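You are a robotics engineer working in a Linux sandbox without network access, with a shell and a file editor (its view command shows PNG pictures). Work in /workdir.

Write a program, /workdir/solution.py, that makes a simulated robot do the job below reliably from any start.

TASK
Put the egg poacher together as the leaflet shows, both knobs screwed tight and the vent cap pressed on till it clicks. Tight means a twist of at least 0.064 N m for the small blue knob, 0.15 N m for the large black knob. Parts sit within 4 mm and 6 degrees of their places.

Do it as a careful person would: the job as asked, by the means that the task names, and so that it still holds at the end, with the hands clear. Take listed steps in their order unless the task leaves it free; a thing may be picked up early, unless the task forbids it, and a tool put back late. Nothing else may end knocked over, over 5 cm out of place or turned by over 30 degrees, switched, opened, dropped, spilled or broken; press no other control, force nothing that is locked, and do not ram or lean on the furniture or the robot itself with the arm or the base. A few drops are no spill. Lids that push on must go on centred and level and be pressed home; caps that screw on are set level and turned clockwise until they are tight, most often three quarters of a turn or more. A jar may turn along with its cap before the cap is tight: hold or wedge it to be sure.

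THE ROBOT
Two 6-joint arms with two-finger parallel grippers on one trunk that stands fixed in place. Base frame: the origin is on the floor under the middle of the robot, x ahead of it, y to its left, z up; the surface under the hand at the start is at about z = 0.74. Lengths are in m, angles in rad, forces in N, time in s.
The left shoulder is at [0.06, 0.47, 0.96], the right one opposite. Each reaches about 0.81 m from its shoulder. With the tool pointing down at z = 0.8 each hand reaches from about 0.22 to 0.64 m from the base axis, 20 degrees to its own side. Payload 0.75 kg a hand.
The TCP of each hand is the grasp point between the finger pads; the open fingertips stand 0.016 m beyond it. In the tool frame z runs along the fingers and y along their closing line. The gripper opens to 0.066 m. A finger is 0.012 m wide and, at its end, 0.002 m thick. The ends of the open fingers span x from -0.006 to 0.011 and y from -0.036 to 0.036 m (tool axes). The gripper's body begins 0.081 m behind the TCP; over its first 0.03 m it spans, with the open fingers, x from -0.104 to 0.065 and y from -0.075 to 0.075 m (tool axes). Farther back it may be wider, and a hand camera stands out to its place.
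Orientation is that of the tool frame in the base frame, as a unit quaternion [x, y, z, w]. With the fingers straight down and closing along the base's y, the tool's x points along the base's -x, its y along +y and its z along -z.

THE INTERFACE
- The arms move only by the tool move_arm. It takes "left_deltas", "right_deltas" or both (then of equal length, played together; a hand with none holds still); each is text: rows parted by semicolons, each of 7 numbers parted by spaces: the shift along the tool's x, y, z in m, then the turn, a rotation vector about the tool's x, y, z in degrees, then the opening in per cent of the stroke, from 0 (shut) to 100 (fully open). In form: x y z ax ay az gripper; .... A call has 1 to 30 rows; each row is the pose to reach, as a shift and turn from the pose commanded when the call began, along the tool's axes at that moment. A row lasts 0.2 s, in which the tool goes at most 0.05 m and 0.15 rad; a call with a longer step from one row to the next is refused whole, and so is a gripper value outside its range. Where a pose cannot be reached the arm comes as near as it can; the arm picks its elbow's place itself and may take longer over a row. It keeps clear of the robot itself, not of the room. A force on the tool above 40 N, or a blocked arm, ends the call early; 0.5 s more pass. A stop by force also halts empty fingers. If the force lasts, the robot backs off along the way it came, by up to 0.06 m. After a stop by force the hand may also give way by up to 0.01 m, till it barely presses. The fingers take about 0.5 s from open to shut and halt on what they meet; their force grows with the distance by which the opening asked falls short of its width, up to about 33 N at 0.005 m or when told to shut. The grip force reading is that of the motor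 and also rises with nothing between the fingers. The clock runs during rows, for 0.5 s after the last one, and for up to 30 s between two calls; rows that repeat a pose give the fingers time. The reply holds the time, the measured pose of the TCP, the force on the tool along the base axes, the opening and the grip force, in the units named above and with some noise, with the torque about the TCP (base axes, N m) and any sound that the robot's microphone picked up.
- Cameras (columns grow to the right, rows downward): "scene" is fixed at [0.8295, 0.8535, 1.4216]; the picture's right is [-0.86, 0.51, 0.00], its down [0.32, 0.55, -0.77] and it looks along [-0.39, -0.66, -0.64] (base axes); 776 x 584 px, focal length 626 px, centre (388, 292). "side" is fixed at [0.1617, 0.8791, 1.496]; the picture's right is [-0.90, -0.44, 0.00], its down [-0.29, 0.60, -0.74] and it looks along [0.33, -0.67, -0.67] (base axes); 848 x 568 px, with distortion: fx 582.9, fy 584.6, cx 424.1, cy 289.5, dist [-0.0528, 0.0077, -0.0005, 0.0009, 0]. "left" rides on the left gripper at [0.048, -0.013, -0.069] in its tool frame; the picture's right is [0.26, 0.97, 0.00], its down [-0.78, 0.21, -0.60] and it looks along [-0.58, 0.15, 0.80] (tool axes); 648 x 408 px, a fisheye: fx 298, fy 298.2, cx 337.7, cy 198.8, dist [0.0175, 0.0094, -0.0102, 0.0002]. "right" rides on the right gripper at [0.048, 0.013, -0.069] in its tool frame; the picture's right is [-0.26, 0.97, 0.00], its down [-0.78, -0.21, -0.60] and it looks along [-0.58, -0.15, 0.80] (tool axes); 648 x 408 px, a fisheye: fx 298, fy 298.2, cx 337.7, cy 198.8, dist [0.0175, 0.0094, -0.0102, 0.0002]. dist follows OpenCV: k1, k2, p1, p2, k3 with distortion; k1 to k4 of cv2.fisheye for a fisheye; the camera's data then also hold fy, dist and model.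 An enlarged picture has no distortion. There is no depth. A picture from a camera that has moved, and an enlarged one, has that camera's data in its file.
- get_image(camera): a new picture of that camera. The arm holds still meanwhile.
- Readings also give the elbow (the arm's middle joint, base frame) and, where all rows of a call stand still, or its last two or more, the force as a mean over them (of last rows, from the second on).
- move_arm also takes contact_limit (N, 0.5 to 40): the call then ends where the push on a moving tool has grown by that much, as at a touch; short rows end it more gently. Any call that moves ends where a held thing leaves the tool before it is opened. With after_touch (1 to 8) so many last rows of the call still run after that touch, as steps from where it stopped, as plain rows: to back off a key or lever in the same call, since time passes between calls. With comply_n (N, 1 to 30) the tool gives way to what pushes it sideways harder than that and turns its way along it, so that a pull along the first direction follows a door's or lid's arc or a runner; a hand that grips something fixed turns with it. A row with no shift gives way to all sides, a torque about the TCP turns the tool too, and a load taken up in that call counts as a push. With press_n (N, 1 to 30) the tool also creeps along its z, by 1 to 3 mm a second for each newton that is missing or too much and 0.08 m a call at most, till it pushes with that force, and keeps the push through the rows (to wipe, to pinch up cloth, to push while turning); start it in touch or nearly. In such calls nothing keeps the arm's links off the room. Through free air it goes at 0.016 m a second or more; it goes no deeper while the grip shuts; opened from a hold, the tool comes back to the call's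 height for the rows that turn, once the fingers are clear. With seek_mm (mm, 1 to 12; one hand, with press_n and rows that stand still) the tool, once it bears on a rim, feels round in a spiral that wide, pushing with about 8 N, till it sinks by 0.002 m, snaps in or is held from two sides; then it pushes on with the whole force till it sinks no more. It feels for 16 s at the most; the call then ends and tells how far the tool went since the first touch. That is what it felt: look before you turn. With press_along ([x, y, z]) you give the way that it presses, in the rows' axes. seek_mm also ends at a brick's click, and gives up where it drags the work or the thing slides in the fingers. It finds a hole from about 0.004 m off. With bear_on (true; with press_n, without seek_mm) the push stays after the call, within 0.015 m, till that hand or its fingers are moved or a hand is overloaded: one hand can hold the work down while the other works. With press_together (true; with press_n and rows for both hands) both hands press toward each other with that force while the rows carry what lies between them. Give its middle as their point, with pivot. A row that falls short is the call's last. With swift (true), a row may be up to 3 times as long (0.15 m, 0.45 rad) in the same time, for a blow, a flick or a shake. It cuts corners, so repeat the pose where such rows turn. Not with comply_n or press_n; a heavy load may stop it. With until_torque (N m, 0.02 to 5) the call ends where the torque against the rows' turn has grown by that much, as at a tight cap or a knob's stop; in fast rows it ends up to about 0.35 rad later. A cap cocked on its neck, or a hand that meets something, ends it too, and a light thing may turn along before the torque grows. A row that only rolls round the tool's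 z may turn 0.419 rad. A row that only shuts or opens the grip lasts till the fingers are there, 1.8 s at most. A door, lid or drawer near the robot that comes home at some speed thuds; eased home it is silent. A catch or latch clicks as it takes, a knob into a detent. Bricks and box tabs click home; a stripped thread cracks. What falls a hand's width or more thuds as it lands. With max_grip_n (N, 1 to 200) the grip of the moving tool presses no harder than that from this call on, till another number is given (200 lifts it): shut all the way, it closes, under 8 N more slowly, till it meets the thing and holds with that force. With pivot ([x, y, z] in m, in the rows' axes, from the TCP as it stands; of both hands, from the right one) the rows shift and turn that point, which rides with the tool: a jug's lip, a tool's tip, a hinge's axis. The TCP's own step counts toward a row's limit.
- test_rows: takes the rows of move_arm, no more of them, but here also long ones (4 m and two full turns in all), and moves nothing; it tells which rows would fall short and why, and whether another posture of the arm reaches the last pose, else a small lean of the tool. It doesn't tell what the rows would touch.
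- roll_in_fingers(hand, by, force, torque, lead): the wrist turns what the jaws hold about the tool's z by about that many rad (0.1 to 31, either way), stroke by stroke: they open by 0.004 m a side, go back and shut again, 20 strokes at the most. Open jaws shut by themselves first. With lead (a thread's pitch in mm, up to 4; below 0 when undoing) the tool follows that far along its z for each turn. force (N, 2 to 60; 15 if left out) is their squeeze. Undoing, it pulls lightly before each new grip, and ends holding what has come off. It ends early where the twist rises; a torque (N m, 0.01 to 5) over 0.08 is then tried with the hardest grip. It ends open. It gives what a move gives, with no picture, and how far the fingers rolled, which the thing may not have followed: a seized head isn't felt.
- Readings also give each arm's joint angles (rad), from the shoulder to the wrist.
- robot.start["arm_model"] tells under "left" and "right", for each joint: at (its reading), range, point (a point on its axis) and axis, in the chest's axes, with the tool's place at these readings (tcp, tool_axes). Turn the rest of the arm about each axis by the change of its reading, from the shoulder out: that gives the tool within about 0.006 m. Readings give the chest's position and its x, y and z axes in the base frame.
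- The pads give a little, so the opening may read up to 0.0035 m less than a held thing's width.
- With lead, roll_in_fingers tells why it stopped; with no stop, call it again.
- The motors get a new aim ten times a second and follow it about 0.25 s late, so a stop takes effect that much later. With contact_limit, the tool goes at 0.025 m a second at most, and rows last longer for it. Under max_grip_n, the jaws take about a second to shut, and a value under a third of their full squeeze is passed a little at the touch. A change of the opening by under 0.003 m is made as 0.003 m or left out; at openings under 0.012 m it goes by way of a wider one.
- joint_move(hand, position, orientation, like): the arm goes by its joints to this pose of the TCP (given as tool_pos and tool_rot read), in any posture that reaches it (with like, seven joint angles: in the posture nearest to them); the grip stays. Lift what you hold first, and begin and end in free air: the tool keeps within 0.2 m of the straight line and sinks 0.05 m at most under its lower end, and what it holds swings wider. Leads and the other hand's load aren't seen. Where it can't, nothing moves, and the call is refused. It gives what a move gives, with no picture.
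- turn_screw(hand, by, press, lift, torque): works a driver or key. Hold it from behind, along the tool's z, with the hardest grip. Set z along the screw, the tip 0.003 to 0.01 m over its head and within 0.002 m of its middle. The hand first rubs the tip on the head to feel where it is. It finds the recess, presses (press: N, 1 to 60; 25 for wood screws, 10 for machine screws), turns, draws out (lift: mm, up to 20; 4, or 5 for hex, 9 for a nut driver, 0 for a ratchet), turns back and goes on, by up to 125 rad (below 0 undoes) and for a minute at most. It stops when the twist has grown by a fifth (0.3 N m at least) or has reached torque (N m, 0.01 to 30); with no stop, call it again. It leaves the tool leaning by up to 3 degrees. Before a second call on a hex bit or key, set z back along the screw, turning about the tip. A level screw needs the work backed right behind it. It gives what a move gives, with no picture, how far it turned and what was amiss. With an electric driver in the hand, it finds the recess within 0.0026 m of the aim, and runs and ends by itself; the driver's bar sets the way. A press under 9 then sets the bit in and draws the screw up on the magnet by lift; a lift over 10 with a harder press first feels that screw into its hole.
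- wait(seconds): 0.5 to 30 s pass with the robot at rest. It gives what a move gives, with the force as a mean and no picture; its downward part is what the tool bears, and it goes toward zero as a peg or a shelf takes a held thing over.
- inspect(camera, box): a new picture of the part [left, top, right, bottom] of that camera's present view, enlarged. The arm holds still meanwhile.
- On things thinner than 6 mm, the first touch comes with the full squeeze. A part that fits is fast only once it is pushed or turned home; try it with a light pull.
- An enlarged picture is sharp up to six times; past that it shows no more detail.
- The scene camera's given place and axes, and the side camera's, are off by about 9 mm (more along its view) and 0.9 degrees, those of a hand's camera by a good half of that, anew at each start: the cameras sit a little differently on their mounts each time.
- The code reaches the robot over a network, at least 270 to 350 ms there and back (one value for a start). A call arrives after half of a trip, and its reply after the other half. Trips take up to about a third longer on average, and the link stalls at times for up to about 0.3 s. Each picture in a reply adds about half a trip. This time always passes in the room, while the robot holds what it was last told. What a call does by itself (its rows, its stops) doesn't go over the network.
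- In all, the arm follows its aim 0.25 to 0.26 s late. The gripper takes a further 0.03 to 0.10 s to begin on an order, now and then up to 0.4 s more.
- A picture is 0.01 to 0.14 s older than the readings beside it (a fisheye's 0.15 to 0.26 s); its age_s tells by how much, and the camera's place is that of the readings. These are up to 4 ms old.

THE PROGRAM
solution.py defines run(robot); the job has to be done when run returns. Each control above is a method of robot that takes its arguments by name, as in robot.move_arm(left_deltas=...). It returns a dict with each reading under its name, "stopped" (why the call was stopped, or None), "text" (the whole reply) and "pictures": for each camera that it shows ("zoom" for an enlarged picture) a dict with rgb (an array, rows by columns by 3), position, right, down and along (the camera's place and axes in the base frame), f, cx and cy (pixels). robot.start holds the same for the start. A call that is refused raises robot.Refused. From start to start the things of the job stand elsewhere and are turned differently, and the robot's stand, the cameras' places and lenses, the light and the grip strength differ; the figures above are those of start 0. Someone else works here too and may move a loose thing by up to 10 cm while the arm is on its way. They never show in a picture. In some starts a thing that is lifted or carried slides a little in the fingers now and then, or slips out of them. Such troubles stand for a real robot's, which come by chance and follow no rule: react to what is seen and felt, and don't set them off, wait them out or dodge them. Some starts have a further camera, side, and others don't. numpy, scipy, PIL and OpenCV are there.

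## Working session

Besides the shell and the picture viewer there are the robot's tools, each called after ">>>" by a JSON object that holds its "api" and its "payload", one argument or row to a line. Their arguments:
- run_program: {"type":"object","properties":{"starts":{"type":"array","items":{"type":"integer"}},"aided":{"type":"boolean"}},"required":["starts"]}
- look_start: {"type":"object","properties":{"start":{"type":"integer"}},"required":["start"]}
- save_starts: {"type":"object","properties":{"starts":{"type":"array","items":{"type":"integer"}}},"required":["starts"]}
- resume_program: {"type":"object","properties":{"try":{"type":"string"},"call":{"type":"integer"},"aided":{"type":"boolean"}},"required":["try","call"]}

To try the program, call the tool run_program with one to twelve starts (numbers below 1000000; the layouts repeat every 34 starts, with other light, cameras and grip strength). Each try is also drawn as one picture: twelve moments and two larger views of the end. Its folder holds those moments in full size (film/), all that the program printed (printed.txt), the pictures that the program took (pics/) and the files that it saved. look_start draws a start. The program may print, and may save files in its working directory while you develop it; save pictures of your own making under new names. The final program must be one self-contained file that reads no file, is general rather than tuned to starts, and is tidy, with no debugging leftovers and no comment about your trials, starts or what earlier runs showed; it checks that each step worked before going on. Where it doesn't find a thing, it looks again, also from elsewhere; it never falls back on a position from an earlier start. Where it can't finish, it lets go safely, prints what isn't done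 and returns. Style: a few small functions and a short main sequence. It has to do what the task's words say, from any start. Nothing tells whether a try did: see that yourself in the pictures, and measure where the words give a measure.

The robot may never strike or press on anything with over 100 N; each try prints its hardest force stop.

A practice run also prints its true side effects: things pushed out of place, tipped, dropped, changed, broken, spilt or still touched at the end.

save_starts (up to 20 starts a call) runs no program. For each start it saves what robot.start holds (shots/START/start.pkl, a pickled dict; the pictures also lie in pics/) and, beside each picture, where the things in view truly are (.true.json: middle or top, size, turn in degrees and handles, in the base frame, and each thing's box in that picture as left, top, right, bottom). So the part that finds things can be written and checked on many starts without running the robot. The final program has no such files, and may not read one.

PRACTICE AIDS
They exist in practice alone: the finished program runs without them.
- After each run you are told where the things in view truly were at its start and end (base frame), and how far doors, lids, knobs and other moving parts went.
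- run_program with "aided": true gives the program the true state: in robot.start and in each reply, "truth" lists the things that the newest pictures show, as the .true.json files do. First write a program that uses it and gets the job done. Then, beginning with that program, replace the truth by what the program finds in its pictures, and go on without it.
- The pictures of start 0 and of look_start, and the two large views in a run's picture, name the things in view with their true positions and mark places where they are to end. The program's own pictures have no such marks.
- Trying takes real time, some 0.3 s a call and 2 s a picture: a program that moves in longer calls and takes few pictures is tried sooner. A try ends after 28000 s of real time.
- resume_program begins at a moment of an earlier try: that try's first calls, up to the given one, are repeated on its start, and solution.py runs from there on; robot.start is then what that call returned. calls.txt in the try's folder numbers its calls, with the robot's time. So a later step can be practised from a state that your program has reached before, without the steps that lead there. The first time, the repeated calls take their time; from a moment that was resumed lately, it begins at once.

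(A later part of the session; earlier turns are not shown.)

```bash
cd /workdir; cat src/e_handling.py
```

```text
# ---------------------------------------------------------------- handling

GRIPS = {  # part: height of the grip, width between the pads (mm), pads' offset from the roll axis
    CARRIER: (9, 16, 3), LID: (52.5, 14, 3), CUP: (42, 4, 3), COLLAR: (6, 50, 3),
    BLUE_KNOB: (12, 24, 0), BLACK_KNOB: (19, 36, 0), CAP: (9, 18, 2)}
PAD = 10.8 * MM
BODY = np.array([[x, y, -81] for x in (-30, 30) for y in (-75, -40, 40, 75)]
                + [[x, y, z] for x, z in ((-104, -81), (-65, -81), (65, -62), (40, -62)) for y in (-30, 0, 30)]) * MM


def gape(part):
    return min(STROKE, (GRIPS[part][1] + 20) * MM)


def pinches(thing, outward, by_rim):
    """Points at which the pads can meet on a thing, each with the direction of the squeeze."""
    origin, height = thing.pose[:3, 3], GRIPS[thing.part][0] * MM
    if by_rim:
        sides = [heading(outward + turn) for turn in np.arange(135, 226, 15) * DEG]
        return [(origin + (30.5 * side + 23 * UP) * MM, side * np.cos(15 * DEG) - UP * np.sin(15 * DEG))
                for side in sides if side @ thing.pose[:3, 0] < 0.6]
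    if thing.part is CUP:
        return [(origin + 31.5 * MM * thing.pose[:3, 0] + height * UP, thing.pose[:3, 0])]
    return [(origin + height * UP, heading(outward + turn)) for turn in np.arange(0, 180, 15) * DEG]


def grips(arm, thing, lean, by_rim):
    """Tool poses whose fingers lean outward by this angle, each with the pose that the squeeze gives the thing.

    Only a cup may be tipped by the squeeze, and only away from the table.
    """
    for point, squeeze in pinches(thing, bearing(thing.xy - arm.shoulder[:2]), by_rim):
        for side in (-1, 1):
            tool = arm.leaning(point + 4 * MM * np.sin(lean) * UP, bearing(squeeze) - side * np.pi / 2, lean)
            tip = np.cross(squeeze, side * tool[:3, 1])
            squeezed = frame(point, rot(tip)) @ frame(-point) @ thing.pose
            if norm(tip) < 3 * DEG or (thing.part is CUP and squeezed[2, 3] > thing.pose[2, 3] - 2 * MM):
                yield tool @ frame([-GRIPS[thing.part][2] * MM, 0, -PAD]), squeezed


def clearance(bench, tool, thing):
    """How far the open hand stays from the furniture and from the things other than this one."""
    fingers = [finger_corners(gape(thing.part), side, length) for side in (-1, 1) for length in np.arange(0, 0.08, 0.015)]
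    points = apply(tool, np.vstack(fingers + [BODY]))
    x, y, radius, top = bench.footprints(thing).T
    beside = norm(points[:, None, :2] - np.c_[x, y]) - radius
    body = points[-len(BODY):]
    leaflet = 0.72 + 0.3 * (body[:, 2] - TABLE) - body[:, 0] + np.maximum(0, abs(body[:, 1] - 0.2) - 0.33)
    platform = np.maximum(points[:, 0] - 0.195, points[:, 2] - TABLE - 0.05)
    return min(np.maximum(beside, points[:, 2:] - top).min(), body[:, 2].min() - TABLE, leaflet.min(), platform.min())


def reaches(arm, tool):
    """Joint angles at a tool pose if the arm also has room to come and go there, else None."""
    joints = arm.solve_all([tool, backed(tool, 0.03), lifted(tool, 0.01)])
    return None if joints is None or joints[:, 4].min() < 0.17 or abs(joints[:, 3]).max() > 1 else joints[0]


def best_grip(bench, arms, thing, most_lean, suits=None, by_rim=False):
    """The most upright clear grip that reaches a thing and suits its seat, or None.

    A grip is an arm, its tool's pose in the thing's frame and the held thing's pose in the tool's.
    """
    for lean in np.arange(0, most_lean + 1, 4) * DEG:
        for arm in arms:
            options = []
            for tool, squeezed in grips(arm, thing, lean, by_rim):
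                q = reaches(arm, tool)
                free = 0 if q is None else 1 if thing.aloft else clearance(bench, tool, thing)
                if free > 6 * MM:
                    merit = min(free, 0.02) / 0.01 - abs(q[5]) - abs(q[3]) + min(q[2], 0.7)
                    options.append((merit, inverse(thing.pose) @ tool, inverse(tool) @ squeezed))
            for _, grip, held in sorted(options, key=lambda option: -option[0]):
                if suits is None or suits(arm, held):
                    return arm, grip, held
    return None


def pick(bench, thing, choose):
    """Steer the fingers round a thing and lift it a little. choose(arms) gives an arm and a grip."""
    part, choice = thing.part, choose(bench.arms)
    if choice is None:
        raise Failure(f"no grip reaches the {part.name}")
    arm, grip, _ = choice
    above = arm.raised(backed(thing.pose @ grip, 0.05), thing.level + (0.17 if part in LARGE else 0.13))
    bench.use(arm).travel(above, opening=STROKE)
    must_see(bench, arm, thing, arm.look(), 6 * MM if thing.aloft else 0.03)
    choice = choose([arm])
    if choice is None:
        raise Failure(f"the {part.name} is out of reach now")
    _, grip, held = choice
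    arm.travel(arm.raised(backed(thing.pose @ grip, 0.045), 0), above[2, 3])
    must_see(bench, arm, thing, arm.look(), 5 * MM)
    arm.move(backed(thing.pose @ grip, 0.02), opening=gape(part))
    sight(bench, arm, thing, arm.look(), 2 * MM)
    arm.trim(backed(thing.pose @ grip, 0.008))
    arm.settle(thing.pose @ grip)
    arm.load, arm.held = thing, inverse(arm.tool) @ thing.pose @ grip @ held
    arm.held[1, 3] = held[1, 3]
    close_on(arm, part)
    clear = arm.raised(lifted(arm.tool, 0.02), 0)
    for _ in range(3):
        if arm.tool[2, 3] < clear[2, 3] - 8 * MM:
            arm.move(clear)
    measure_load(arm, arm.look())
    return arm


def check_grip(arm, part):
    if arm.read("opening") < (GRIPS[part][1] * 0.8 - 2) * MM:
        raise Failure(f"the {part.name} is not in the hand")


def close_on(arm, part):
    arm.grip(0)
    check_grip(arm, part)


def measure_load(arm, view):
    """Measure anew how the load lies in the hand, allowing for a slide, and blank it out of the view."""
    part, guess = arm.load.part, arm.tool @ arm.held
    check_grip(arm, part)
    pads = apply(arm.tool, PAD * UP)
    to_part = shift_matrix(guess[:3, 3] - pads) @ np.kron(np.eye(2), arm.tool[:3, :3])
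    sizes = [2.5 * MM, 0.8 * MM, 2.5 * MM] + ([0.01, 0.01, 0.03] if part is LID else [0.03, 0.12, 0.05])
    spread = to_part @ np.diag(sizes) ** 2 @ to_part.T
    fits = [fit_edges(view, lambda pose: outline(part, view, pose), guess, spread * k * k, 18 * k, part.rough * MM)
            for k in (1, 2, 3)]
    fit = max(zip(fits, (1, 0.85, 0.75)), key=lambda pair: pair[0].match * pair[1])[0]
    if fit.match > 0.3 and part is not LID:
        arm.held = inverse(arm.tool) @ fit.pose
    view.hide_part(part, arm.tool @ arm.held)
    return view


def holding_at(arm, pose):
    """The tool pose that puts the load at this pose."""
    return pose @ inverse(arm.held)


def carry(bench, arm, pose):
    """Take the load to a pose, just high enough to clear what lies on the way."""
    now, part = arm.tool @ arm.held, arm.load.part
    way = swept(np.array([[*now[:2, 3], max(part.radius, 0.04), 0]]), (pose - now)[:2, 3])
    tops = [cylinder[3] for cylinder in bench.footprints(arm.load) if gap(way, cylinder[None]) < 0.02]
    arm.travel(arm.raised(holding_at(arm, pose), 0), max(tops + [TABLE]) + 0.035 + arm.tool[2, 3] - now[2, 3])


def off(arm, pose):
    """How far the load is from this pose."""
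    return (arm.tool @ arm.held - pose)[:3, 3]


def descend(arm, pose):
    """Lower the load in short steps until it is at this pose or rests on something."""
    height = off(arm, pose)[2]
    while height > -2 * MM and off(arm, pose)[2] < height + 5.5 * MM:
        height = max(height - 4 * MM, -2.5 * MM)
        arm.trim(holding_at(arm, lifted(pose, height)), learn=0)


def release(arm):
    """Take the strain out of the arm, so that it doesn't spring, and open: a little from a cup, wide from the rest."""
    width = arm.read("opening")
    arm.bear(2)
    arm.grip(min(STROKE, width + (11 if width < 8 * MM else 26) * MM))


def withdraw(arm):
    arm.move(arm.raised(backed(arm.tool, 0.025), 0), arm.raised(backed(arm.tool, 0.05), 0))


def let_go(arm, level):
    """Leave the load where it rests."""
    pose = arm.tool @ arm.held
    arm.load.moved_to(pose[:2, 3], level, bearing(pose[:, 0]))
    release(arm)
    arm.load = None
    withdraw(arm)


def free_place(bench, arm):
    """The nearest clear place on the table where the load can be set down and taken again upright."""
    thing, places = arm.load, bench.places
    others = np.vstack([bench.footprints(thing), bench.reserved])
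    free = np.minimum(bench.room, (norm(places[:, None] - others[:, :2]) - others[:, 2]).min(1)) - thing.part.radius
    reach = norm(places - arm.shoulder[:2]) + 0.03 * (thing.part is CUP)
    cost = norm(places - thing.xy) + 4 * np.maximum(0, 0.04 - free) + 6 * np.maximum(0, reach - 0.55)
    fingers = holding_at(arm, upright((0, 0), 0))[:3, 2]
    lean = np.arccos(min(1, -fingers[2]))
    usable = (free > 0.012) & (reach > max(0.3, 0.17 + 0.62 * lean)) & (reach < 0.74)
    for xy in places[usable][np.argsort(cost[usable])][:300]:
        for outward in (bearing(thing.xy - arm.shoulder[:2]) - thing.yaw, bearing(fingers)):
            pose = upright(xy, TABLE, bearing(xy - arm.shoulder[:2]) - outward)
            tool = holding_at(arm, pose)
            if clearance(bench, tool, thing) > 0.012 and reaches(arm, tool) is not None:
                return pose
    return upright(thing.xy, thing.level, thing.yaw)


def put_down(bench, arm):
    pose = free_place(bench, arm)
    carry(bench, arm, lifted(pose, 0.025))
    measure_load(arm, arm.look())
    arm.settle(arm.raised(holding_at(arm, lifted(pose, 0.008)), 0), 3 * MM)
    descend(arm, upright((arm.tool @ arm.held)[:2, 3], pose[2, 3], bearing(pose[:, 0])))
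    let_go(arm, pose[2, 3])


def set_aside(bench, thing):
    """Move a thing to a free place within upright reach, with a leaning hand if it lies far off."""
    def choose(arms):
        return (best_grip(bench, arms, thing, 32)
                or best_grip(bench, arms, thing, 56, by_rim=thing.part is CUP))

    put_down(bench, pick(bench, thing, choose))
```

```bash
cd /workdir; cat src/f_task.py src/g_run.py
```

```text
# ---------------------------------------------------------------- the pan

WORK = np.array([0.32, 0.03])


def hook(arm, centre, pull):
    """The tool pose with open fingers against the inside of the pan's wall, on the side of the pull."""
    tip = np.r_[centre + 80 * MM * pull, TABLE + 0.036]
    pose = arm.reaching(tip + 0.016 * UP, bearing(-pull))
    return frame(tip - 0.016 * pose[:3, 2], pose[:3, :3])


def in_the_way(bench, pan):
    """The things that the pan would run into on its way to the work place."""
    bench.reserved = swept(pan.footprint, WORK - pan.xy)
    blocking = []
    for thing in bench.things:
        own = pan.footprint[:1 if thing.part is LID else None]
        closest = gap(thing.footprint, swept(own, WORK - pan.xy))
        if thing is not pan and closest < min(0.012, gap(thing.footprint, own) - 0.003):
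            blocking.append(thing)
    return sorted(blocking, key=lambda thing: thing.part.radius)


def drag_pan(bench, pan):
    """Hook the fingers into the pan and draw it to the work place."""
    pull = (WORK - pan.xy) / norm(WORK - pan.xy)
    arm = min(bench.arms, key=lambda arm: max(norm(xy + 0.08 * pull - arm.shoulder[:2]) for xy in (pan.xy, WORK)))
    bench.use(arm).travel(arm.raised(hook(arm, pan.xy, pull), TABLE + 0.19), opening=STROKE)
    must_see(bench, arm, pan, arm.look(), 0.03)
    pull = (WORK - pan.xy) / norm(WORK - pan.xy)
    start = hook(arm, pan.xy - 0.012 * pull, pull)
    arm.move(arm.raised(lifted(start, 0.045), 0), start, opening=0.03)
    arm.move(hook(arm, WORK - min(0.01, norm(WORK - pan.xy)) * pull, pull), speed=0.3)
    arm.trim(hook(arm, WORK, pull), learn=0)
    end = hook(arm, WORK - 0.012 * pull, pull)
    arm.move(end, arm.raised(end, TABLE + 0.08))
    arm.move(arm.raised(end, TABLE + 0.19), opening=STROKE)
    pan.moved_to(WORK, TABLE, pan.yaw)
    must_see(bench, arm, pan, arm.look(), 0.06)


def bring_pan(bench, pan):
    """Clear the way and bring the pan to where both hands can work upright."""
    for _ in range(4):
        if norm(WORK - pan.xy) < 8 * MM:
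            pan.fitted = True
            return
        for thing in in_the_way(bench, pan):
            persist(bench, thing, set_aside)
        drag_pan(bench, pan)
    raise Failure("the pan doesn't come to the work place")


# ---------------------------------------------------------------- assembly

SEATS = {  # part: what it sits on, its foot's distance from that one's axis and its height on it, its way in (mm)
    CARRIER: (PAN, 0, 46, 16), BLUE_KNOB: (CARRIER, 0, 14.5, 8), CUP: (CARRIER, 56, -23.5, 26),
    LID: (PAN, 0, 56, 6), COLLAR: (LID, 0, 46, 16), BLACK_KNOB: (LID, 0, 54, 8), CAP: (VENT, 0, 48.5, 8)}
TWISTS = {BLUE_KNOB: 0.064, BLACK_KNOB: 0.15}
MOST_LEAN = {CUP: 32, BLUE_KNOB: 0, BLACK_KNOB: 0}
TRIES = 5


def seats(bench, part):
    """The poses that the part may end in."""
    base, radius, height, _ = SEATS[part]
    if part is CUP:
        poses = [upright(heading(turn) * radius * MM, height * MM, turn) for turn in np.arange(45, 360, 90) * DEG]
    else:
        poses = [upright((0, 0), height * MM, turn) for turn in np.arange(0, 6.28, part.period or 10 * DEG)]
    taken = [thing.xy for thing in bench.stack if thing.part is part]
    return [pose for pose in bench[base].pose @ np.array(poses) if all(norm(xy - pose[:2, 3]) > 0.03 for xy in taken)]


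def tipped(arm, pose, lean):
    """A pose leaning a little toward the shoulder, which lengthens the arm's reach."""
    return nudged(pose, np.r_[0, 0, 0, np.cross(heading(bearing(pose[:3, 3] - arm.shoulder)), UP) * lean])


def awkwardness(bench, arm, part, seat, tool, roll):
    """Cups fill the left side first, the cap keeps the lid's middle in view and knobs need room to turn."""
    if part is CUP:
        return -norm(seat[:2, 3] - bench.right.shoulder[:2])
    if part is CAP:
        return -tool[:3, 0] @ bench[VENT].pose[:3, 0]
    return abs(roll + ROLL) if part in TWISTS else abs(roll)


def best_seat(bench, arm, part, held):
    """The seat that suits a part held like this best; None if none is in reach."""
    options = []
    for seat in seats(bench, part):
        for lean in np.array([0, 3, 6] if part is CUP else [0]) * DEG:
            pose = tipped(arm, seat, lean)
            tool = pose @ inverse(held)
            joints = arm.solve_all([tool, lifted(tool, (SEATS[part][3] + 5) * MM)])
            if joints is not None and tool[2, 2] < -np.cos(24 * DEG):
                options.append((awkwardness(bench, arm, part, seat, tool, joints[0] @ arm.clockwise), len(options), pose))
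                break
    return min(options)[2] if options else None


def fetch(bench, thing):
    """Take a thing in a grip that also reaches its seat; first bring it nearer if there is no such grip."""
    def choose(arms):
        return best_grip(bench, arms, thing, MOST_LEAN.get(thing.part, 20),
                         lambda arm, held: best_seat(bench, arm, thing.part, held) is not None)

    for _ in range(4):
        choice = choose(bench.arms)
        if choice:
            break
        set_aside(bench, thing)
    if choice and thing.part in LARGE:
        for turn in (90, 0):
            inspect_stack(bench, choice[0], turn)
    elif choice and choice[0] is not bench.witness:
        inspect_stack(bench, choice[0])
    return pick(bench, thing, choose)


def sight_base(bench, arm, part, view):
    """Update what a part sits on, and with it all that is fitted; False if none of it shows."""
    base = bench[SEATS[part][0]]
    seen = sight_stack(bench, arm, view, 3 * MM)
    if base.part is not PAN:
        base.vote(view)
    if base.part in (CARRIER, VENT):
        seen |= sight(bench, arm, base, view, 2 * MM)
    return seen


def seat_of_load(bench, arm):
    seat = best_seat(bench, arm, arm.load.part, arm.held)
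    if seat is None:
        raise Failure(f"the seat of the {arm.load.part.name} is out of reach")
    return seat


def offer(bench, arm):
    """Hold the load just above the way in to its seat, steered by the camera; returns the seat's pose."""
    part = arm.load.part
    base, way_in = bench[SEATS[part][0]], SEATS[part][3] * MM
    seen = part in LARGE
    if seen:
        shift_stack(bench, arm.landmarks.get(base.landmark, base.xy) - base.xy)
    carry(bench, arm, lifted(seat_of_load(bench, arm), way_in + 0.025))
    for height in (0.009, 0.004):
        view = measure_load(arm, arm.look())
        seen |= part in SMALL and sight_base(bench, arm, part, view)
        seat = seat_of_load(bench, arm)
        arm.settle(holding_at(arm, lifted(seat, way_in + height)), 0.7 * MM)
    if not seen:
        raise Failure(f"the {base.part.name} doesn't show")
    return seat


def sink(arm, newtons):
    """Bear down until the hand sinks no more."""
    for _ in range(5):
        before = arm.tool[2, 3]
        arm.bear(newtons)
        if arm.tool[2, 3] > before - 1.5 * MM:
            return


def feel_in(arm, seat, width):
    """Bear lightly on the load and feel round its seat for the way in."""
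    sink(arm, 4)
    arm.stir(-off(arm, seat)[:2], width)
    sink(arm, 4)


def lower(bench, arm, seat):
    """Lower the load into its seat, feeling round where it catches or might; True if it is down."""
    part = arm.load.part
    descend(arm, seat)
    for attempt, width in enumerate([3.5] if part is CAP else [4, 6, 8]):
        unsure = part in (LID, CAP) and not attempt
        if unsure or off(arm, seat)[2] > (0 if part is LID and attempt < 2 else 3 * MM):
            feel_in(arm, seat, width * MM)
    return off(arm, seat)[2] < 3.3 * MM or "snap" in arm.heard


def start_thread(bench, arm, seat):
    """Set a knob on its stud and give it a first turn; True if it has caught, else it is turned back."""
    part = arm.load.part
    descend(arm, lifted(seat, 6 * MM))
    feel_in(arm, seat, 3.5 * MM)
    arm.bear(10)
    before = arm.q @ arm.clockwise
    arm.roll(2 * ROLL, until_torque=0.1)
    arm.bear(2)
    sight_base(bench, arm, part, measure_load(arm, arm.look()))
    caught = norm(off(arm, bench[SEATS[part][0]].pose)[:2]) < 4.5 * MM
    if not caught:
        arm.roll(before - arm.q @ arm.clockwise - 0.1)
    return caught


def set_in(bench, arm):
    """Bring the load into its seat, offering it anew where it misses; returns the seat's pose."""
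    part, arm.heard = arm.load.part, ""
    for _ in range(3):
        seat = offer(bench, arm)
        if (start_thread if part in TWISTS else lower)(bench, arm, seat):
            return seat
    raise Failure(f"the {part.name} doesn't go in")


def check_seated(bench, arm, thing):
    """Look from above whether a thing sits in its place."""
    part = thing.part
    arm.move(arm.raised(arm.tool, max(thing.level + 0.11, TABLE + 0.2)), opening=STROKE)
    view = arm.look()
    must_see(bench, arm, thing, view, 3 * MM)
    view.hide_part(part, thing.pose)
    sight_base(bench, arm, part, view)
    if min(norm(seat[:2, 3] - thing.xy) for seat in seats(bench, part)) > 8 * MM:
        raise Failure(f"the {part.name} doesn't sit in its place")


def stirred_up(bench):
    for thing in bench.stack:
        thing.moved_to(thing.xy, thing.level, thing.yaw)


def install(bench, thing):
    arm = fetch(bench, thing)
    set_in(bench, arm)
    base, _, height, _ = SEATS[thing.part]
    flats = bearing(arm.tool[:, 0])
    let_go(arm, bench[base].level + height * MM)
    stirred_up(bench)
    if thing.part in TWISTS:
        thing.moved_to(bench[base].xy, thing.level, flats)
    else:
        check_seated(bench, arm, thing)
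    thing.fitted = True


# ---------------------------------------------------------------- the knobs and the cap

def knob_grip(arm, knob, way=1):
    """The upright tool pose on a knob's flats with the most room to turn this way; None if there is none."""
    height = knob.level + (GRIPS[knob.part][0] + 1) * MM + PAD
    tools = [upright(knob.xy, height, knob.yaw + turn) @ frame(0, DOWN) for turn in np.arange(0, 360, 90) * DEG]
    tools = [tool for tool in tools if arm.solve_all([tool]) is not None]
    return min(tools, key=lambda tool: way * arm.solve(tool) @ arm.clockwise, default=None)


def approach_knob(bench, knob, way=1):
    """Bring an open hand over a knob on its stud."""
    arm = next((arm for arm in (bench.busy, *bench.arms) if knob_grip(arm, knob) is not None), None)
    if arm is None:
        raise Failure(f"the {knob.part.name} is out of reach")
    if arm is not bench.witness:
        inspect_stack(bench, arm)
    bench.use(arm).travel(arm.raised(lifted(knob_grip(arm, knob, way), 0.045), 0), opening=STROKE)
    base = bench[SEATS[knob.part][0]]
    if not sight_base(bench, arm, knob.part, arm.look()):
        raise Failure(f"the {base.part.name} doesn't show")
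    knob.moved_to(base.xy, knob.level, knob.yaw)
    return arm


def turn_knob(bench, knob, angle, newtons, **options):
    """Take a knob, turn it clockwise while bearing on it, and open again; True if nothing stopped it."""
    arm = bench.busy
    tool = knob_grip(arm, knob, np.sign(angle))
    if tool is None:
        raise Failure(f"the {knob.part.name} is out of reach")
    arm.move(tool)
    arm.settle(tool, 1.5 * MM)
    close_on(arm, knob.part)
    arm.bear(newtons)
    free = arm.roll(angle, **options)
    release(arm)
    shift_stack(bench, arm.tool[:2, 3] - knob.xy)
    knob.moved_to(knob.xy, knob.level, bearing(arm.tool[:, 0]))
    return free


def tighten(bench, knob):
    """Turn a knob slowly, bearing on it so that the work doesn't turn along; True if it is tight."""
    return not turn_knob(bench, knob, 1.2, 20, until_torque=TWISTS[knob.part] + 0.17)


def screw_tight(bench, knob):
    arm = approach_knob(bench, knob)
    for _ in range(16):
        if not turn_knob(bench, knob, 2 * ROLL, 12, until_torque=0.07) and tighten(bench, knob):
            withdraw(arm)
            return
    raise Failure(f"the {knob.part.name} doesn't get tight")


def skew(bench, knob):
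    """How far the part under a knob is turned from the pan's handle."""
    base = bench[SEATS[knob.part][0]]
    stirred_up(bench)
    base.votes = 0.0
    for turn in (30, -30):
        sight_base(bench, bench.busy, knob.part, inspect_stack(bench, bench.busy, turn))
    return wrap(base.yaw - bench[PAN].yaw, base.part.period)


def fasten(bench, knob):
    """Screw a knob tight; then, with its weight taken off, turn the part under it until it lines up with the handle."""
    screw_tight(bench, knob)
    for _ in range(4):
        angle = skew(bench, knob)
        if abs(angle) < 3 * DEG:
            return
        arm = approach_knob(bench, knob, np.sign(angle))
        turn_knob(bench, knob, angle, -4)
        if not tighten(bench, knob):
            raise Failure(f"the {knob.part.name} has come loose")
        withdraw(arm)
    raise Failure(f"the {SEATS[knob.part][0].name} doesn't line up with the handle")


def fingertips_on(arm, cap):
    """The tool pose with the shut fingertips on the middle of the cap's top."""
    top = cap.pose[:3, 3] + CAP.height * MM * UP
    axes = arm.reaching(top + 0.016 * UP, bearing(-arm.tool[:, 0]))[:3, :3]
    return frame(top, axes) @ frame(-finger_corners(0, 1, 0)[:2].mean(0))


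def press_home(bench, cap):
    """Unless the cap has snapped on already, press on its top ever harder until it does."""
    arm = bench.busy
    if "snap" in arm.heard:
        return
    for height in (0.05, 0.02):
        arm.travel(arm.raised(lifted(fingertips_on(arm, cap), height), 0), opening=STROKE)
        must_see(bench, arm, cap, arm.look(), 3 * MM)
    arm.grip(0)
    arm.settle(lifted(fingertips_on(arm, cap), 4 * MM))
    arm.trim(fingertips_on(arm, cap), learn=0)
    for newtons in range(5, 50, 5):
        if "snap" not in arm.heard:
            sink(arm, newtons)
    arm.bear(0)
    withdraw(arm)
    if "snap" not in arm.heard:
        raise Failure("the vent cap doesn't click")


# ---------------------------------------------------------------- the job

def free_hand(bench):
    """Set down what the busy hand still holds and raise the open hand."""
    arm = bench.busy
    if arm.load and arm.read("opening") > 1.5 * MM:
        put_down(bench, arm)
    elif arm.asked == 0:
        release(arm)
    arm.load = None
    arm.move(arm.raised(arm.tool, TABLE + 0.2))


def persist(bench, thing, step):
    """Try a step on a thing several times; after a failure free the hand and find the thing anew."""
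    for attempt in range(TRIES):
        try:
            if attempt:
                free_hand(bench)
                bench.witness = None
                inspect_stack(bench, bench.busy) if thing.fitted else search(bench, thing)
            return step(bench, thing)
        except Failure as trouble:
            print(f"Trying again, as {trouble}.")
    raise Failure(f"the {thing.part.name} could not be handled")


def in_order(bench, parts):
    return [thing for part in parts
            for thing in sorted(bench.things, key=lambda thing: norm(thing.xy - bench.left.shoulder[:2])) if thing.part is part]


def assemble(bench, thing):
    if thing.part is CAP:
        lid = bench[LID]
        bench.things.append(Thing(VENT, lid.pose @ frame([56 * MM, 0, 0]), lid.level, fitted=True))
    persist(bench, thing, install)
    if thing.part in TWISTS:
        persist(bench, thing, fasten)
    elif thing.part is CAP:
        persist(bench, thing, press_home)


def run(robot):
    bench = Bench(robot)
    try:
        survey(bench)
        persist(bench, bench[PAN], bring_pan)
        for thing in in_order(bench, SEATS):
            assemble(bench, thing)
        print("The egg poacher is put together.")
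    except Failure as trouble:
        missing = [thing.part.name for thing in bench.things if not thing.fitted]
        print(f"Not done, as {trouble}. Not fitted: {', '.join(missing) or 'nothing'}.")
    try:
        free_hand(bench)
        bench.use(None)
    except Failure as trouble:
        print(f"The hand is not clear, as {trouble}.")
```

```bash
cd /workdir; cat dev/harness.py dev/x9.py dev/tv.py dev/lg.sh dev/build.sh; ls runs/020_start117 | head -30; ls runs/020_start117 | wc -l
```

```text
# ---------------------------------------------------------------- dev harness
import sys, pickle, traceback, time
sys.path.insert(0, '/workdir/dev')
from rec import Rec
from layouts import conv, layout, SHORT as LONG
np.set_printoptions(precision=1, suppress=True, linewidth=200)
SHORT = dict(pan=PAN, carrier=CARRIER, lid=LID, cup=CUP, collar=COLLAR, blue=BLUE_KNOB, black=BLACK_KNOB, cap=CAP)
_look = Arm.look
def look_and_save(self):
    view = _look(self)
    n = self.robot.n
    cv2.imwrite(f'i{n:04d}.png', view.lens['rgb'][:, :, ::-1])
    self.robot.note(view=n, arm=self.name, q=view.q, opening=view.opening, error=self.error.copy(), spread=self.error_spread.copy(), mount=self.mount, white=self.white)
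    return view
Arm.look = look_and_save
def say(robot, *a): print(f'[{robot.n}]', *a, flush=True)
def dump(bench, name):
    arms = [{k: (v and bench.things.index(v) if k == 'load' else v) for k, v in a.__dict__.items() if k not in ('robot', 'reading')} for a in bench.arms]
    things = [{**t.__dict__, 'part': t.part.name} for t in bench.things]
    n = bench.left.robot.n
    pickle.dump(dict(arms=arms, things=things, busy=bench.busy and bench.busy.name, n=n, places=getattr(bench, 'places', None), room=getattr(bench, 'room', None), reserved=bench.reserved), open(f'state_{name}.pkl', 'wb'))
    log('checkpoint', name)
def restore(robot, name):
    import glob
    S = [(pickle.load(open(f, 'rb')), f) for f in sorted(glob.glob(f'/workdir/runs/*/state_{name}.pkl'), reverse=True)]
    s, f = min(S, key=lambda s: round(sum(abs(a['q'] - np.array(robot.start[a['name'] + '_joint angles'])[JOINTS]).sum() for a in s[0]['arms']), 3))
    print('restored', f, s['n']); bench = Bench.__new__(Bench); arms = []
    reply = robot.wait(seconds=0.5); robot.n = s['n'] + 1
    for d in s['arms']:
        a = Arm.__new__(Arm); a.__dict__.update(d); a.robot = robot; a.reading = reply; arms.append(a)
    bench.left, bench.right = bench.arms = tuple(arms); parts = {p.name: p for p in (*SHORT.values(), VENT)}
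    bench.things = [Thing(**{k: v for k, v in {**t, 'part': parts[t['part']]}.items() if k in Thing.__dataclass_fields__}) for t in s['things']]
    bench.busy = {a.name: a for a in arms}.get(s['busy']); bench.witness = None
    bench.places, bench.room, bench.reserved = s.get('places'), s.get('room'), s.get('reserved')
    for a in arms: a.load = None if a.load is None else bench.things[a.load]
    G.bench = bench
    return bench
def true_things(robot):
    t = robot.start['truth']; t = t['things'] if isinstance(t, dict) else t
    return [Thing(SHORT[n], upright(c, TABLE, y)) for n, c, y in conv(t) if n in SHORT]
def guarded(robot, main):
    G.robot = robot = Rec(robot)
    try: main(robot)
    except Exception: traceback.print_exc(file=sys.stdout)
    finally: robot.save()
def tr(robot, reply=None):
    """short truth from a fresh look"""
    t = (reply or robot.get_image(camera='scene')).get('truth'); t = t['things'] if isinstance(t, dict) else t
    return t
def brief(things, *names):
    return ' | '.join(f"{t['name'].split()[-1]} {np.array(t['centre']) * 1000} y{t['yaw']} t{t['tilt']}" for t in things if any(n in t['name'] for n in names))
def force(arm): return np.array(arm.reading.get(arm.name + '_mean force', arm.read('force')))
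class G: robot = None; bench = None; quiet = False
NAME = {v: k for k, v in SHORT.items()}
HALF = dict(pan=31, carrier=11.25, lid=31, cup=24.5, collar=4, blue=10.5, black=14.5, cap=8.5)
def truth_now():
    out = {}
    for _, _, r in G.robot.log[::-1][:60]:
        for t in r.get('truth') or []:
            if LONG.get(t['name']) in SHORT and (LONG[t['name']] not in out or out[LONG[t['name']]][0] is r): out.setdefault(LONG[t['name']], [r]).append(t)
    return {k: v[1:] for k, v in out.items()}
NAME[VENT] = 'vent'
def true_of(part, xy):
    if part is VENT:
        t = true_of(LID, xy); return t and (t[0] + 56 * heading(np.radians(t[1])), t[1], t[2])
    ts = truth_now().get(NAME[part])
    if not ts: return None
    t = min(ts, key=lambda t: norm(conv([t])[0][1] - xy)); n, c, y = conv([t])[0]
    return np.r_[c * 1000, t['centre'][2] * 1000 - 740 - HALF[n]], t['yaw'], t['tilt']
def vs_truth(part, pose):
    t = true_of(part, pose[:2, 3])
    if t is None: return ''
    o = f"err {(pose[:3, 3] - TABLE * UP) * 1000 - t[0]}"
    if part.period: o += ' yaw %.0f' % np.degrees(wrap(bearing(pose[:, 0]) - t[1] * DEG, part.period))
    return o + (f' TILT {t[2]}' if t[2] > 1 else '')
def vs_seat(part, xy):
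    base, radius, height, _ = SEATS[part]; t, b = true_of(part, xy), true_of(base, xy)
    if t is None or b is None: return ''
    turns = [b[1] + 45 + 90 * k for k in range(4)] if part is CUP else [b[1]]
    turn = min(turns, key=lambda a: norm(t[0] - b[0] - radius * heading(np.radians(a))))
    o = f"TRUE off seat {t[0] - b[0] - radius * heading(np.radians(turn)) - height * UP} tilt {t[2]}"
    return o + (' yaw %.0f' % np.degrees(wrap((t[1] - turn) * DEG, part.period)) if part.period else '')
def extra(arm):
    return ' '.join(l for l in arm.reading['text'].split('\n') if not l.startswith(('left_', 'right_', 'time_s', 'chest', 'truth', 'left joints', 'right joints', 'stops so')))[:330]
def log(*a):
    with open('log.txt', 'a') as f: print(f'[{G.robot.n}]', *a, file=f)
    if str(a[0]).startswith(('TROUBLE', 'GAVE', 'DONE', 'CRASH')): print(f'[{G.robot.n}]', *a, flush=True)
def wrapped(name, after, owner=None):
    f = getattr(owner, name) if owner else globals()[name]
    def g(*a, **k):
        r = f(*a, **k)
        try: after(r, *a, **k)
        except Exception: traceback.print_exc(file=sys.stdout)
        return r
    setattr(owner, name, g) if owner else globals().__setitem__(name, g)
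G.fits = []
def remember(r, *a, **k): G.fit = r; G.fits = G.fits[-5:] + [r]
wrapped('fit_edges', remember)
_update = Thing.update
def update(self, view, fit): G.used = fit; _update(self, view, fit)
Thing.update = update
def after_sight(ok, bench, arm, thing, view, slack):
    f = G.used if ok else G.fit
    log(' sight', arm.name[0], thing.part.name, 'slack %.0f' % (slack * 1000), ok, 'm %.2f s %.2f' % (f.match, f.shown), vs_truth(thing.part, thing.pose), 'votes %.2f' % np.max(thing.votes) if thing.part.period else '')
wrapped('sight', after_sight)
_measure = measure_load
def measure_load(arm, view):
    before = arm.held; G.robot.note(load=arm.load.part.name, held=arm.held); G.fits = []; r = _measure(arm, view)
    f = G.fits[0]
    log(' load', arm.name[0], arm.load.part.name, 'open %.1f' % (1000 * arm.read('opening')), 'm', '/'.join('%.2f' % f.match for f in G.fits), 's %.2f' % f.shown, 'change', twist_between(before, inverse(arm.tool) @ f.pose if arm.load.part is LID else arm.held) * [1000, 1000, 1000, 57, 57, 57], vs_truth(arm.load.part, arm.tool @ arm.held)); return r
wrapped('pick', lambda arm, bench, thing, choose: log('PICKED', arm.name, thing.part.name, 'lean %.0f' % np.degrees(np.arccos(min(1, -arm.tool[2, 2])))))
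def after_offer(seat, bench, arm):
    log('OFFERED', arm.load.part.name, 'believed', (arm.tool @ arm.held - seat)[:3, 3] * 1000, vs_seat(arm.load.part, seat[:2, 3])); G.seat = seat; G.part = arm.load.part
wrapped('offer', after_offer)
def state(arm):
    part = arm.load.part
    if G.seat is None or G.part is not part: return vs_truth(part, arm.tool @ arm.held)
    return f"bel {(arm.tool @ arm.held - G.seat)[:3, 3] * 1000} {vs_seat(part, G.seat[:2, 3])} F {force(arm).round()} op {1000 * arm.read('opening'):.1f}"
G.seat = None
wrapped('stir', lambda r, arm, m, w: log('  stir', w, state(arm)), Arm)
wrapped('bear', lambda r, arm, n: arm.load and log('  bear', n, state(arm)), Arm)
wrapped('descend', lambda r, arm, seat: log('  descended', state(arm)))
wrapped('release', lambda r, arm: arm.load and log('  released', state(arm)))
wrapped('set_aside', lambda r, bench, thing: log('SET ASIDE', thing.part.name, thing.xy * 1000, vs_truth(thing.part, thing.pose)))
wrapped('drag_pan', lambda r, bench, pan: log('DRAGGED', pan.xy * 1000, vs_truth(PAN, pan.pose)))
def after_install(r, bench, thing):
    log('INSTALLED', thing.part.name, vs_seat(thing.part, thing.xy), 't %.0f' % bench.busy.reading['time_s']); G.seat = None; dump(bench, f'{NAME[thing.part]}{sum(t.fitted for t in bench.things)}')
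wrapped('install', after_install)
_take = Arm.take_in
def take_in(self, reply):
    _take(self, reply)
    if G.robot and extra(self).strip() and not G.quiet: log('  !', extra(self)[:200])
Arm.take_in = take_in
def which(robot):
    pan = [x for x in conv(robot.start['truth']) if x[0] in ('pan', 'carrier', 'lid')]
    return min(range(34), key=lambda i: sum(norm(c - x[1]) for n, c, y in layout(i) for x in pan if x[0] == n))
def angles(arm, knob):
    k, b, p = (true_of(x, knob.xy) for x in (knob.part, SEATS[knob.part][0], PAN))
    return 'q6 %.0f lag %.0f Tz %.2f Fz %.0f op %.1f knob %.0f base %.0f pan %.0f z %.1f hand %s' % (np.degrees(arm.q @ arm.clockwise), 1000 * (arm.command - arm.q) @ arm.clockwise, arm.read('ft_torque')[2], force(arm)[2], 1000 * arm.read('opening'), k[1], b[1], p[1], k[0][2] - b[0][2] - SEATS[knob.part][2], (arm.tool[:3, 3] - TABLE * UP) * 1000 - k[0]) + (f' TILT {b[2]}' if b[2] > 1 else '')
def after_glide(r, arm, change, rows, **o):
    if rows == 30:
        knob = arm.load or min((t for t in G.bench.things if t.part in TWISTS), key=lambda t: norm(t.pose[:3, 3] - arm.tool[:3, 3]))
        log('  turned %.0f' % np.degrees(change @ arm.clockwise), o, 'free' if r else 'STOP', angles(arm, knob))
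wrapped('glide', after_glide, Arm)
def whole(bench):
    return ' ; '.join(f"{NAME[t.part]} {vs_seat(t.part, t.xy)[14:]}" for t in bench.stack if t.part not in (PAN, VENT)) + f" ; pan {true_of(PAN, WORK)[0][:2]}"
def after_square(r, bench, knob):
    log('FASTENED', whole(bench)); dump(bench, 'fastened_' + NAME[knob.part])
wrapped('fasten', after_square)
def after_skew(r, bench, knob):
    b, p = (true_of(x, knob.xy) for x in (SEATS[knob.part][0], PAN))
    log('SKEW believed %.1f true %.0f' % (np.degrees(r), np.degrees(wrap((b[1] - p[1]) * DEG, SEATS[knob.part][0].period))), 'pan', vs_truth(PAN, bench[PAN].pose), 'votes %.2f %.2f' % (np.max(bench[PAN].votes), np.max(bench[SEATS[knob.part][0]].votes)))
wrapped('skew', after_skew)
wrapped('start_thread', lambda r, bench, arm, seat: log('CAUGHT' if r else 'MISSED', off(arm, bench[SEATS[arm.load.part][0]].pose)[:2] * 1000, state(arm)))
wrapped('lower', lambda r, bench, arm, seat: log('DOWN' if r else 'MISSED', state(arm)))
wrapped('sink', lambda r, arm, n: arm.load or log('  pressed', n, 'F', force(arm).round(), vs_seat(CAP, arm.tool[:2, 3]), 'tip', (apply(arm.tool, np.array([3.5, 0, 15.8]) * MM) - G.bench[CAP].pose[:3, 3]) * 1000))
wrapped('press_home', lambda r, bench, cap: log('PRESSED', vs_seat(CAP, cap.xy)))
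wrapped('screw_tight', lambda r, bench, knob: (log('TIGHT', angles(bench.busy, knob)), dump(bench, 'tight_' + NAME[knob.part])))
wrapped('survey', lambda r, bench: (dump(bench, 'survey'), [log('  ', t.part.name, vs_truth(t.part, t.pose)) for t in bench.things]))
wrapped('bring_pan', lambda r, bench, pan: dump(bench, 'dragged'))
_init = Bench.__init__
def bench_init(self, robot): _init(self, robot); G.bench = self
Bench.__init__ = bench_init
def print(*a, **k):
    import builtins; builtins.print(*a, **k)
    if 'file' not in k and 'flush' not in k and G.robot:
        tb = traceback.extract_tb(sys.exc_info()[2]); log('SAID', *a, '@', '>'.join(f.name for f in tb if f.name != 'g'))
_run = run
def main(robot):
    _run(robot)
    if robot.start.get('truth'): log('END', 't %.0f' % G.bench.left.reading['time_s'], whole(G.bench))
def run(robot): guarded(robot, main)
"""Offline helpers."""
import sys,pickle,glob,time; sys.path.insert(0,'/workdir/dev')
from core import *; from layouts import layout,conv; from mont import mont
np.set_printoptions(precision=1,suppress=True,linewidth=200)
P=dict(pan=PAN,carrier=CARRIER,lid=LID,cup=CUP,collar=COLLAR,blue=BLUE_KNOB,black=BLACK_KNOB,cap=CAP)
class Fake:
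    def __init__(s,i): s.start=pickle.load(open(f'/workdir/shots/{i}/start.pkl','rb'))
def canvas(v,s=1,mask=True):
    im=v.lens['rgb'][:,:,::-1].copy()
    if mask:
        e=cv2.morphologyEx(v.free,cv2.MORPH_GRADIENT,np.ones((2,2)))>0; im[e]=(160,0,160)
    return cv2.resize(im,None,fx=s,fy=s,interpolation=cv2.INTER_CUBIC)
def dots(im,v,X,col=(0,0,255),s=1):
    for u in v.pixels(X):
        x,y=int(round((u[0]+.5)*s-.5)),int(round((u[1]+.5)*s-.5))
        if 0<=x<im.shape[1] and 0<=y<im.shape[0]: im[y:y+2,x:x+2]=col
def show(im,v,part,pose,col=(0,0,255),s=1,txt=None):
    dots(im,v,apply(pose,outline(part,v,pose)[0]),col,s)
    if txt: u=(v.pixels(pose[:3,3])*s).astype(int); cv2.putText(im,txt,(int(u[0]),int(u[1])),0,.45,col,1)
def replay(run,start):
    """yield (arm, picture) for the hand pictures of an old-format run"""
    L=pickle.load(open(f'{run}/log.pkl','rb')); r=Fake(start); A={h:Arm(r,h) for h in('left','right')}; last=None
    for h,a in A.items(): a.calibrate_mount(r.start['pictures'][h])
    for name,k,rep in L[1:]:
        if 'left_tool_pos' in rep: last=rep
        if name=='get_image' and k['camera'] in A:
            f=glob.glob(f"{run}/i{rep['n']:03d}.png")
            if f:
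                a=A[k['camera']]; a.take_in(last); p=dict(rep['pictures'][k['camera']]); p['rgb']=cv2.imread(f[0])[:,:,::-1].copy(); yield a,p,rep['n']
def views(run,state=None,only=None):
    """yield (n, arm, view) of a harness run; calibration as at that time, or from state_<state>.pkl"""
    L=pickle.load(open(f'{run}/log.pkl','rb')); s=int(run.rstrip('/').split('start')[-1].split('_')[0])
    r=Fake(s%34); 
    if 'arm_model' in L[0][2]:
        for h in('left','right'): L[0][2]['pictures'][h]['rgb']=r.start['pictures'][h]['rgb']
        r.start=L[0][2]
    A={h:Arm(r,h) for h in('left','right')}; S=state and pickle.load(open(state if '/' in state else f'{run}/state_{state}.pkl','rb'))
    for i,(name,k,rep) in enumerate(L):
        if name=='note' and 'view' in k and (only is None or k['view'] in only):
            a=A[k['arm']]; p=dict(L[i-1][2]['pictures'][a.name]); p['rgb']=cv2.imread(f"{run}/i{k['view']:04d}.png")[:,:,::-1].copy()
            a.error,a.error_spread,a.mount,a.white=k['error'],k['spread'],k['mount'],k['white']
            if S:
                d=[x for x in S['arms'] if x['name']==a.name][0]; a.error,a.error_spread=d['error'],d['error_spread']
            a.q=k['q']; a.reading={a.name+'_opening':k['opening']}
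            v=a.view_of(p); v.truth=L[i-1][2].get('truth'); v.tool=a.tool
            yield k['view'],a,v
#!/bin/bash
# lg.sh run from to [width] [grep -v pattern]
awk -v a=$2 -v b=$3 '{n=substr($1,2)+0; if(n>=a&&n<=b)print}' /workdir/runs/$1/log.txt | grep -v "checkpoint${5:+\\|$5}" | sed 's/TRUE off seat/T/; s/slack //; s/  */ /g' | cut -c1-${4:-140}
#!/bin/bash
# build.sh [tail files...] -> dev/core.py (library only) and solution.py (library + tails)
cd /workdir; cat src/[a-f]_*.py > dev/core.py
if [ $# -gt 0 ]; then cat dev/core.py "$@" > solution.py; fi
calls.txt
film.png
i0002.png
i0004.png
i0006.png
i0008.png
i0010.png
i0012.png
i0014.png
i0017.png
i0019.png
i0021.png
i0023.png
i0025.png
i0027.png
i0029.png
i0031.png
i0033.png
i0035.png
i0041.png
i0043.png
i0054.png
i0056.png
i0058.png
i0063.png
i0065.png
i0074.png
i0080.png
i0082.png
i0084.png
61
```

```bash
cd /workdir; export OMP_NUM_THREADS=1; bash dev/build.sh; bash dev/lg.sh 020_start117 0 2000 170 | tail -60
```

```text
[41] PICKED right collar lean 0
[43] load r collar open 48.8 m 0.75/0.75/0.74 s 0.77 change [-0. 0. 0. -0.1 -0. 0. ] err [-2.4 -0.3 -1. ]
[48] descended err [-2.7 0.2 -0.3]
[49] bear 2 err [-2.7 -0.8 -0.3]
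[50] released err [-2.6 -0.8 -0.3]
[51] SET ASIDE collar [ 300.3 -139.8] err [-2.7 -0.8 0. ]
[54] sight l carrier 30 True m 0.71 s 0.77 err [-0.9 1.5 0.3] yaw 1 votes 4.31
[56] sight l carrier 5 True m 0.64 s 0.65 err [-1.3 2.4 -0.2] yaw 0 votes 5.75
[58] sight l carrier 2 True m 0.63 s 0.53 err [-0.4 2. 0.6] yaw 0 votes 6.90
[63] load l carrier open 15.2 m 0.56/0.55/0.56 s 0.49 change [ 0.3 0.2 -0.5 0.1 -0.6 -0.2] err [0.1 1.8 0.8] yaw 1
[63] PICKED left carrier lean 1
[65] load l carrier open 15.2 m 0.55/0.55/0.55 s 0.49 change [-0.1 0. -0. 0. 0.1 0. ] err [0.3 2. 0.6] yaw 0
[69] descended err [-0.2 1.9 1. ] yaw 0
[70] bear 2 err [-0.5 2.6 0.1] yaw 0
[71] released err [-0.3 2.7 1.2] yaw 0
[72] SET ASIDE carrier [438.8 247.9] err [-1.2 2.9 0.2] yaw 0
[74] sight l pan 30 True m 0.91 s 0.82 err [0.4 0.9 0.6] yaw -1 votes 1.37
[80] sight l pan 60 True m 0.93 s 0.78 err [0.6 2.5 0.6] yaw -23 votes 0.62
[80] DRAGGED [320.5 31.8] err [0.6 2.5 0.6] yaw -23
[82] sight l pan 6 True m 0.82 s 0.82 err [-0.1 2.5 -0.2] yaw -1 votes 0.62
[84] sight l pan 6 True m 0.94 s 0.83 err [-0.1 2.2 -0.1] yaw -1 votes 1.11
[86] sight l carrier 30 True m 0.71 s 0.77 err [-0.8 1.6 0.3] yaw 0 votes 1.55
[88] sight l carrier 5 True m 0.61 s 0.66 err [-0.5 1.6 0.6] yaw 0 votes 3.01
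[90] sight l carrier 2 True m 0.57 s 0.55 err [-0.4 1.8 0.5] yaw 0 votes 4.16
[95] load l carrier open 15.2 m 0.50/0.50/0.51 s 0.50 change [ 0.6 0.3 -0.5 0. -0.1 -0.3] err [0.1 1.8 0.2] yaw 0
[95] PICKED left carrier lean 0
[97] load l carrier open 15.2 m 0.53/0.52/0.53 s 0.49 change [ 0.1 -0.2 -0. -0.1 -0. -0.1] err [-0.3 1.2 -0.9] yaw 0
[100] load l carrier open 15.2 m 0.53/0.52/0.52 s 0.49 change [ 0.1 -0. -0. 0. -0. 0. ] err [ 0.1 1.5 -0.2] yaw 0
[101] OFFERED carrier believed [-0.1 0.2 20.4] T [ 0.1 0.8 20.8] tilt 0 yaw -1
[107] descended bel [ 1.6 -2.1 0.1] T [ 1.1 -0.2 -0.2] tilt 0 yaw -2 F [ 5. -10. -2.] op 15.2
[107] DOWN bel [ 1.6 -2.1 0.1] T [ 1.1 -0.2 -0.2] tilt 0 yaw -2 F [ 5. -10. -2.] op 15.2
[108] bear 2 bel [ 2. -2.7 -0. ] T [ 0.1 -1.2 -0.2] tilt 0 yaw -2 F [-5. 10. 2.] op 15.2
[109] released bel [ 1.7 -3. 0.2] T [ 0.1 -0.2 -0.2] tilt 0 yaw -2 F [ 0. -1. 0.] op 41.3
[112] sight l carrier 3 True m 0.63 s 0.75 err [ 0.2 1.4 -0.5] yaw 0 votes 1.47
[112] sight l pan 3 False m 0.70 s 0.10 err [-1.8 3.3 0. ] yaw -1 votes 0.02
[112] INSTALLED carrier T [ 0.1 -0.2 -0.2] tilt 0 yaw -2 t 190
[114] sight l blue knob 30 False m 0.60 s 1.00 err [-2. 1.9 0.8] 
[114] SAID Trying again, as the blue knob is not as it was. @ persist>install>fetch>set_aside>pick>must_see
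[117] sight l blue knob 130 True m 0.52 s 1.00 err [-1.6 1.3 1.4] 
[119] sight l blue knob 130 True m 0.59 s 0.58 err [-1.2 1.7 0.8] 
[121] sight l blue knob 130 True m 0.64 s 1.00 err [-1.1 1.1 1. ] 
[123] sight l blue knob 30 False m 0.60 s 1.00 err [-1.1 1.1 1. ] 
[123] SAID Trying again, as the blue knob is not as it was. @ persist>install>fetch>set_aside>pick>must_see
[126] sight l blue knob 130 False m 0.59 s 1.00 err [-1.1 1.1 1. ] 
[128] sight l blue knob 130 True m 0.57 s 0.46 err [-1.3 1.8 0.8] 
[130] sight l blue knob 130 True m 0.57 s 1.00 err [-1. 1.3 1.2] 
[132] sight l blue knob 30 False m 0.60 s 1.00 err [-1. 1.3 1.2] 
[132] SAID Trying again, as the blue knob is not as it was. @ persist>install>fetch>set_aside>pick>must_see
[135] sight l blue knob 130 True m 0.51 s 1.00 err [-0.8 1.4 1.2] 
[137] sight l blue knob 130 True m 0.56 s 0.54 err [-1.3 1.7 0.8] 
[139] sight l blue knob 130 True m 0.65 s 1.00 err [-1.1 1.3 1.3] 
[141] sight l blue knob 30 False m 0.50 s 1.00 err [-1.1 1.3 1.3] 
[141] SAID Trying again, as the blue knob is not as it was. @ persist>install>fetch>set_aside>pick>must_see
[144] sight l blue knob 130 False m 0.52 s 1.00 err [-1.1 1.3 1.3] 
[146] sight l blue knob 130 True m 0.70 s 0.62 err [-1.3 1.8 0.8] 
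[148] sight l blue knob 130 True m 0.64 s 1.00 err [-1.5 1.2 1.2] 
[150] sight l blue knob 30 False m 0.53 s 1.00 err [-1.5 1.2 1.2] 
[150] SAID Trying again, as the blue knob is not as it was. @ persist>install>fetch>set_aside>pick>must_see
[150] SAID Not done, as the blue knob could not be handled. Not fitted: cup, collar, cup, lid, cup, cup, black knob, blue knob, vent cap. @ run>assemble>persist
[152] END t 269 carrier [ 0.1 -0.2 -0.2] tilt 0 yaw -2 ; pan [321.9 28.2]
```

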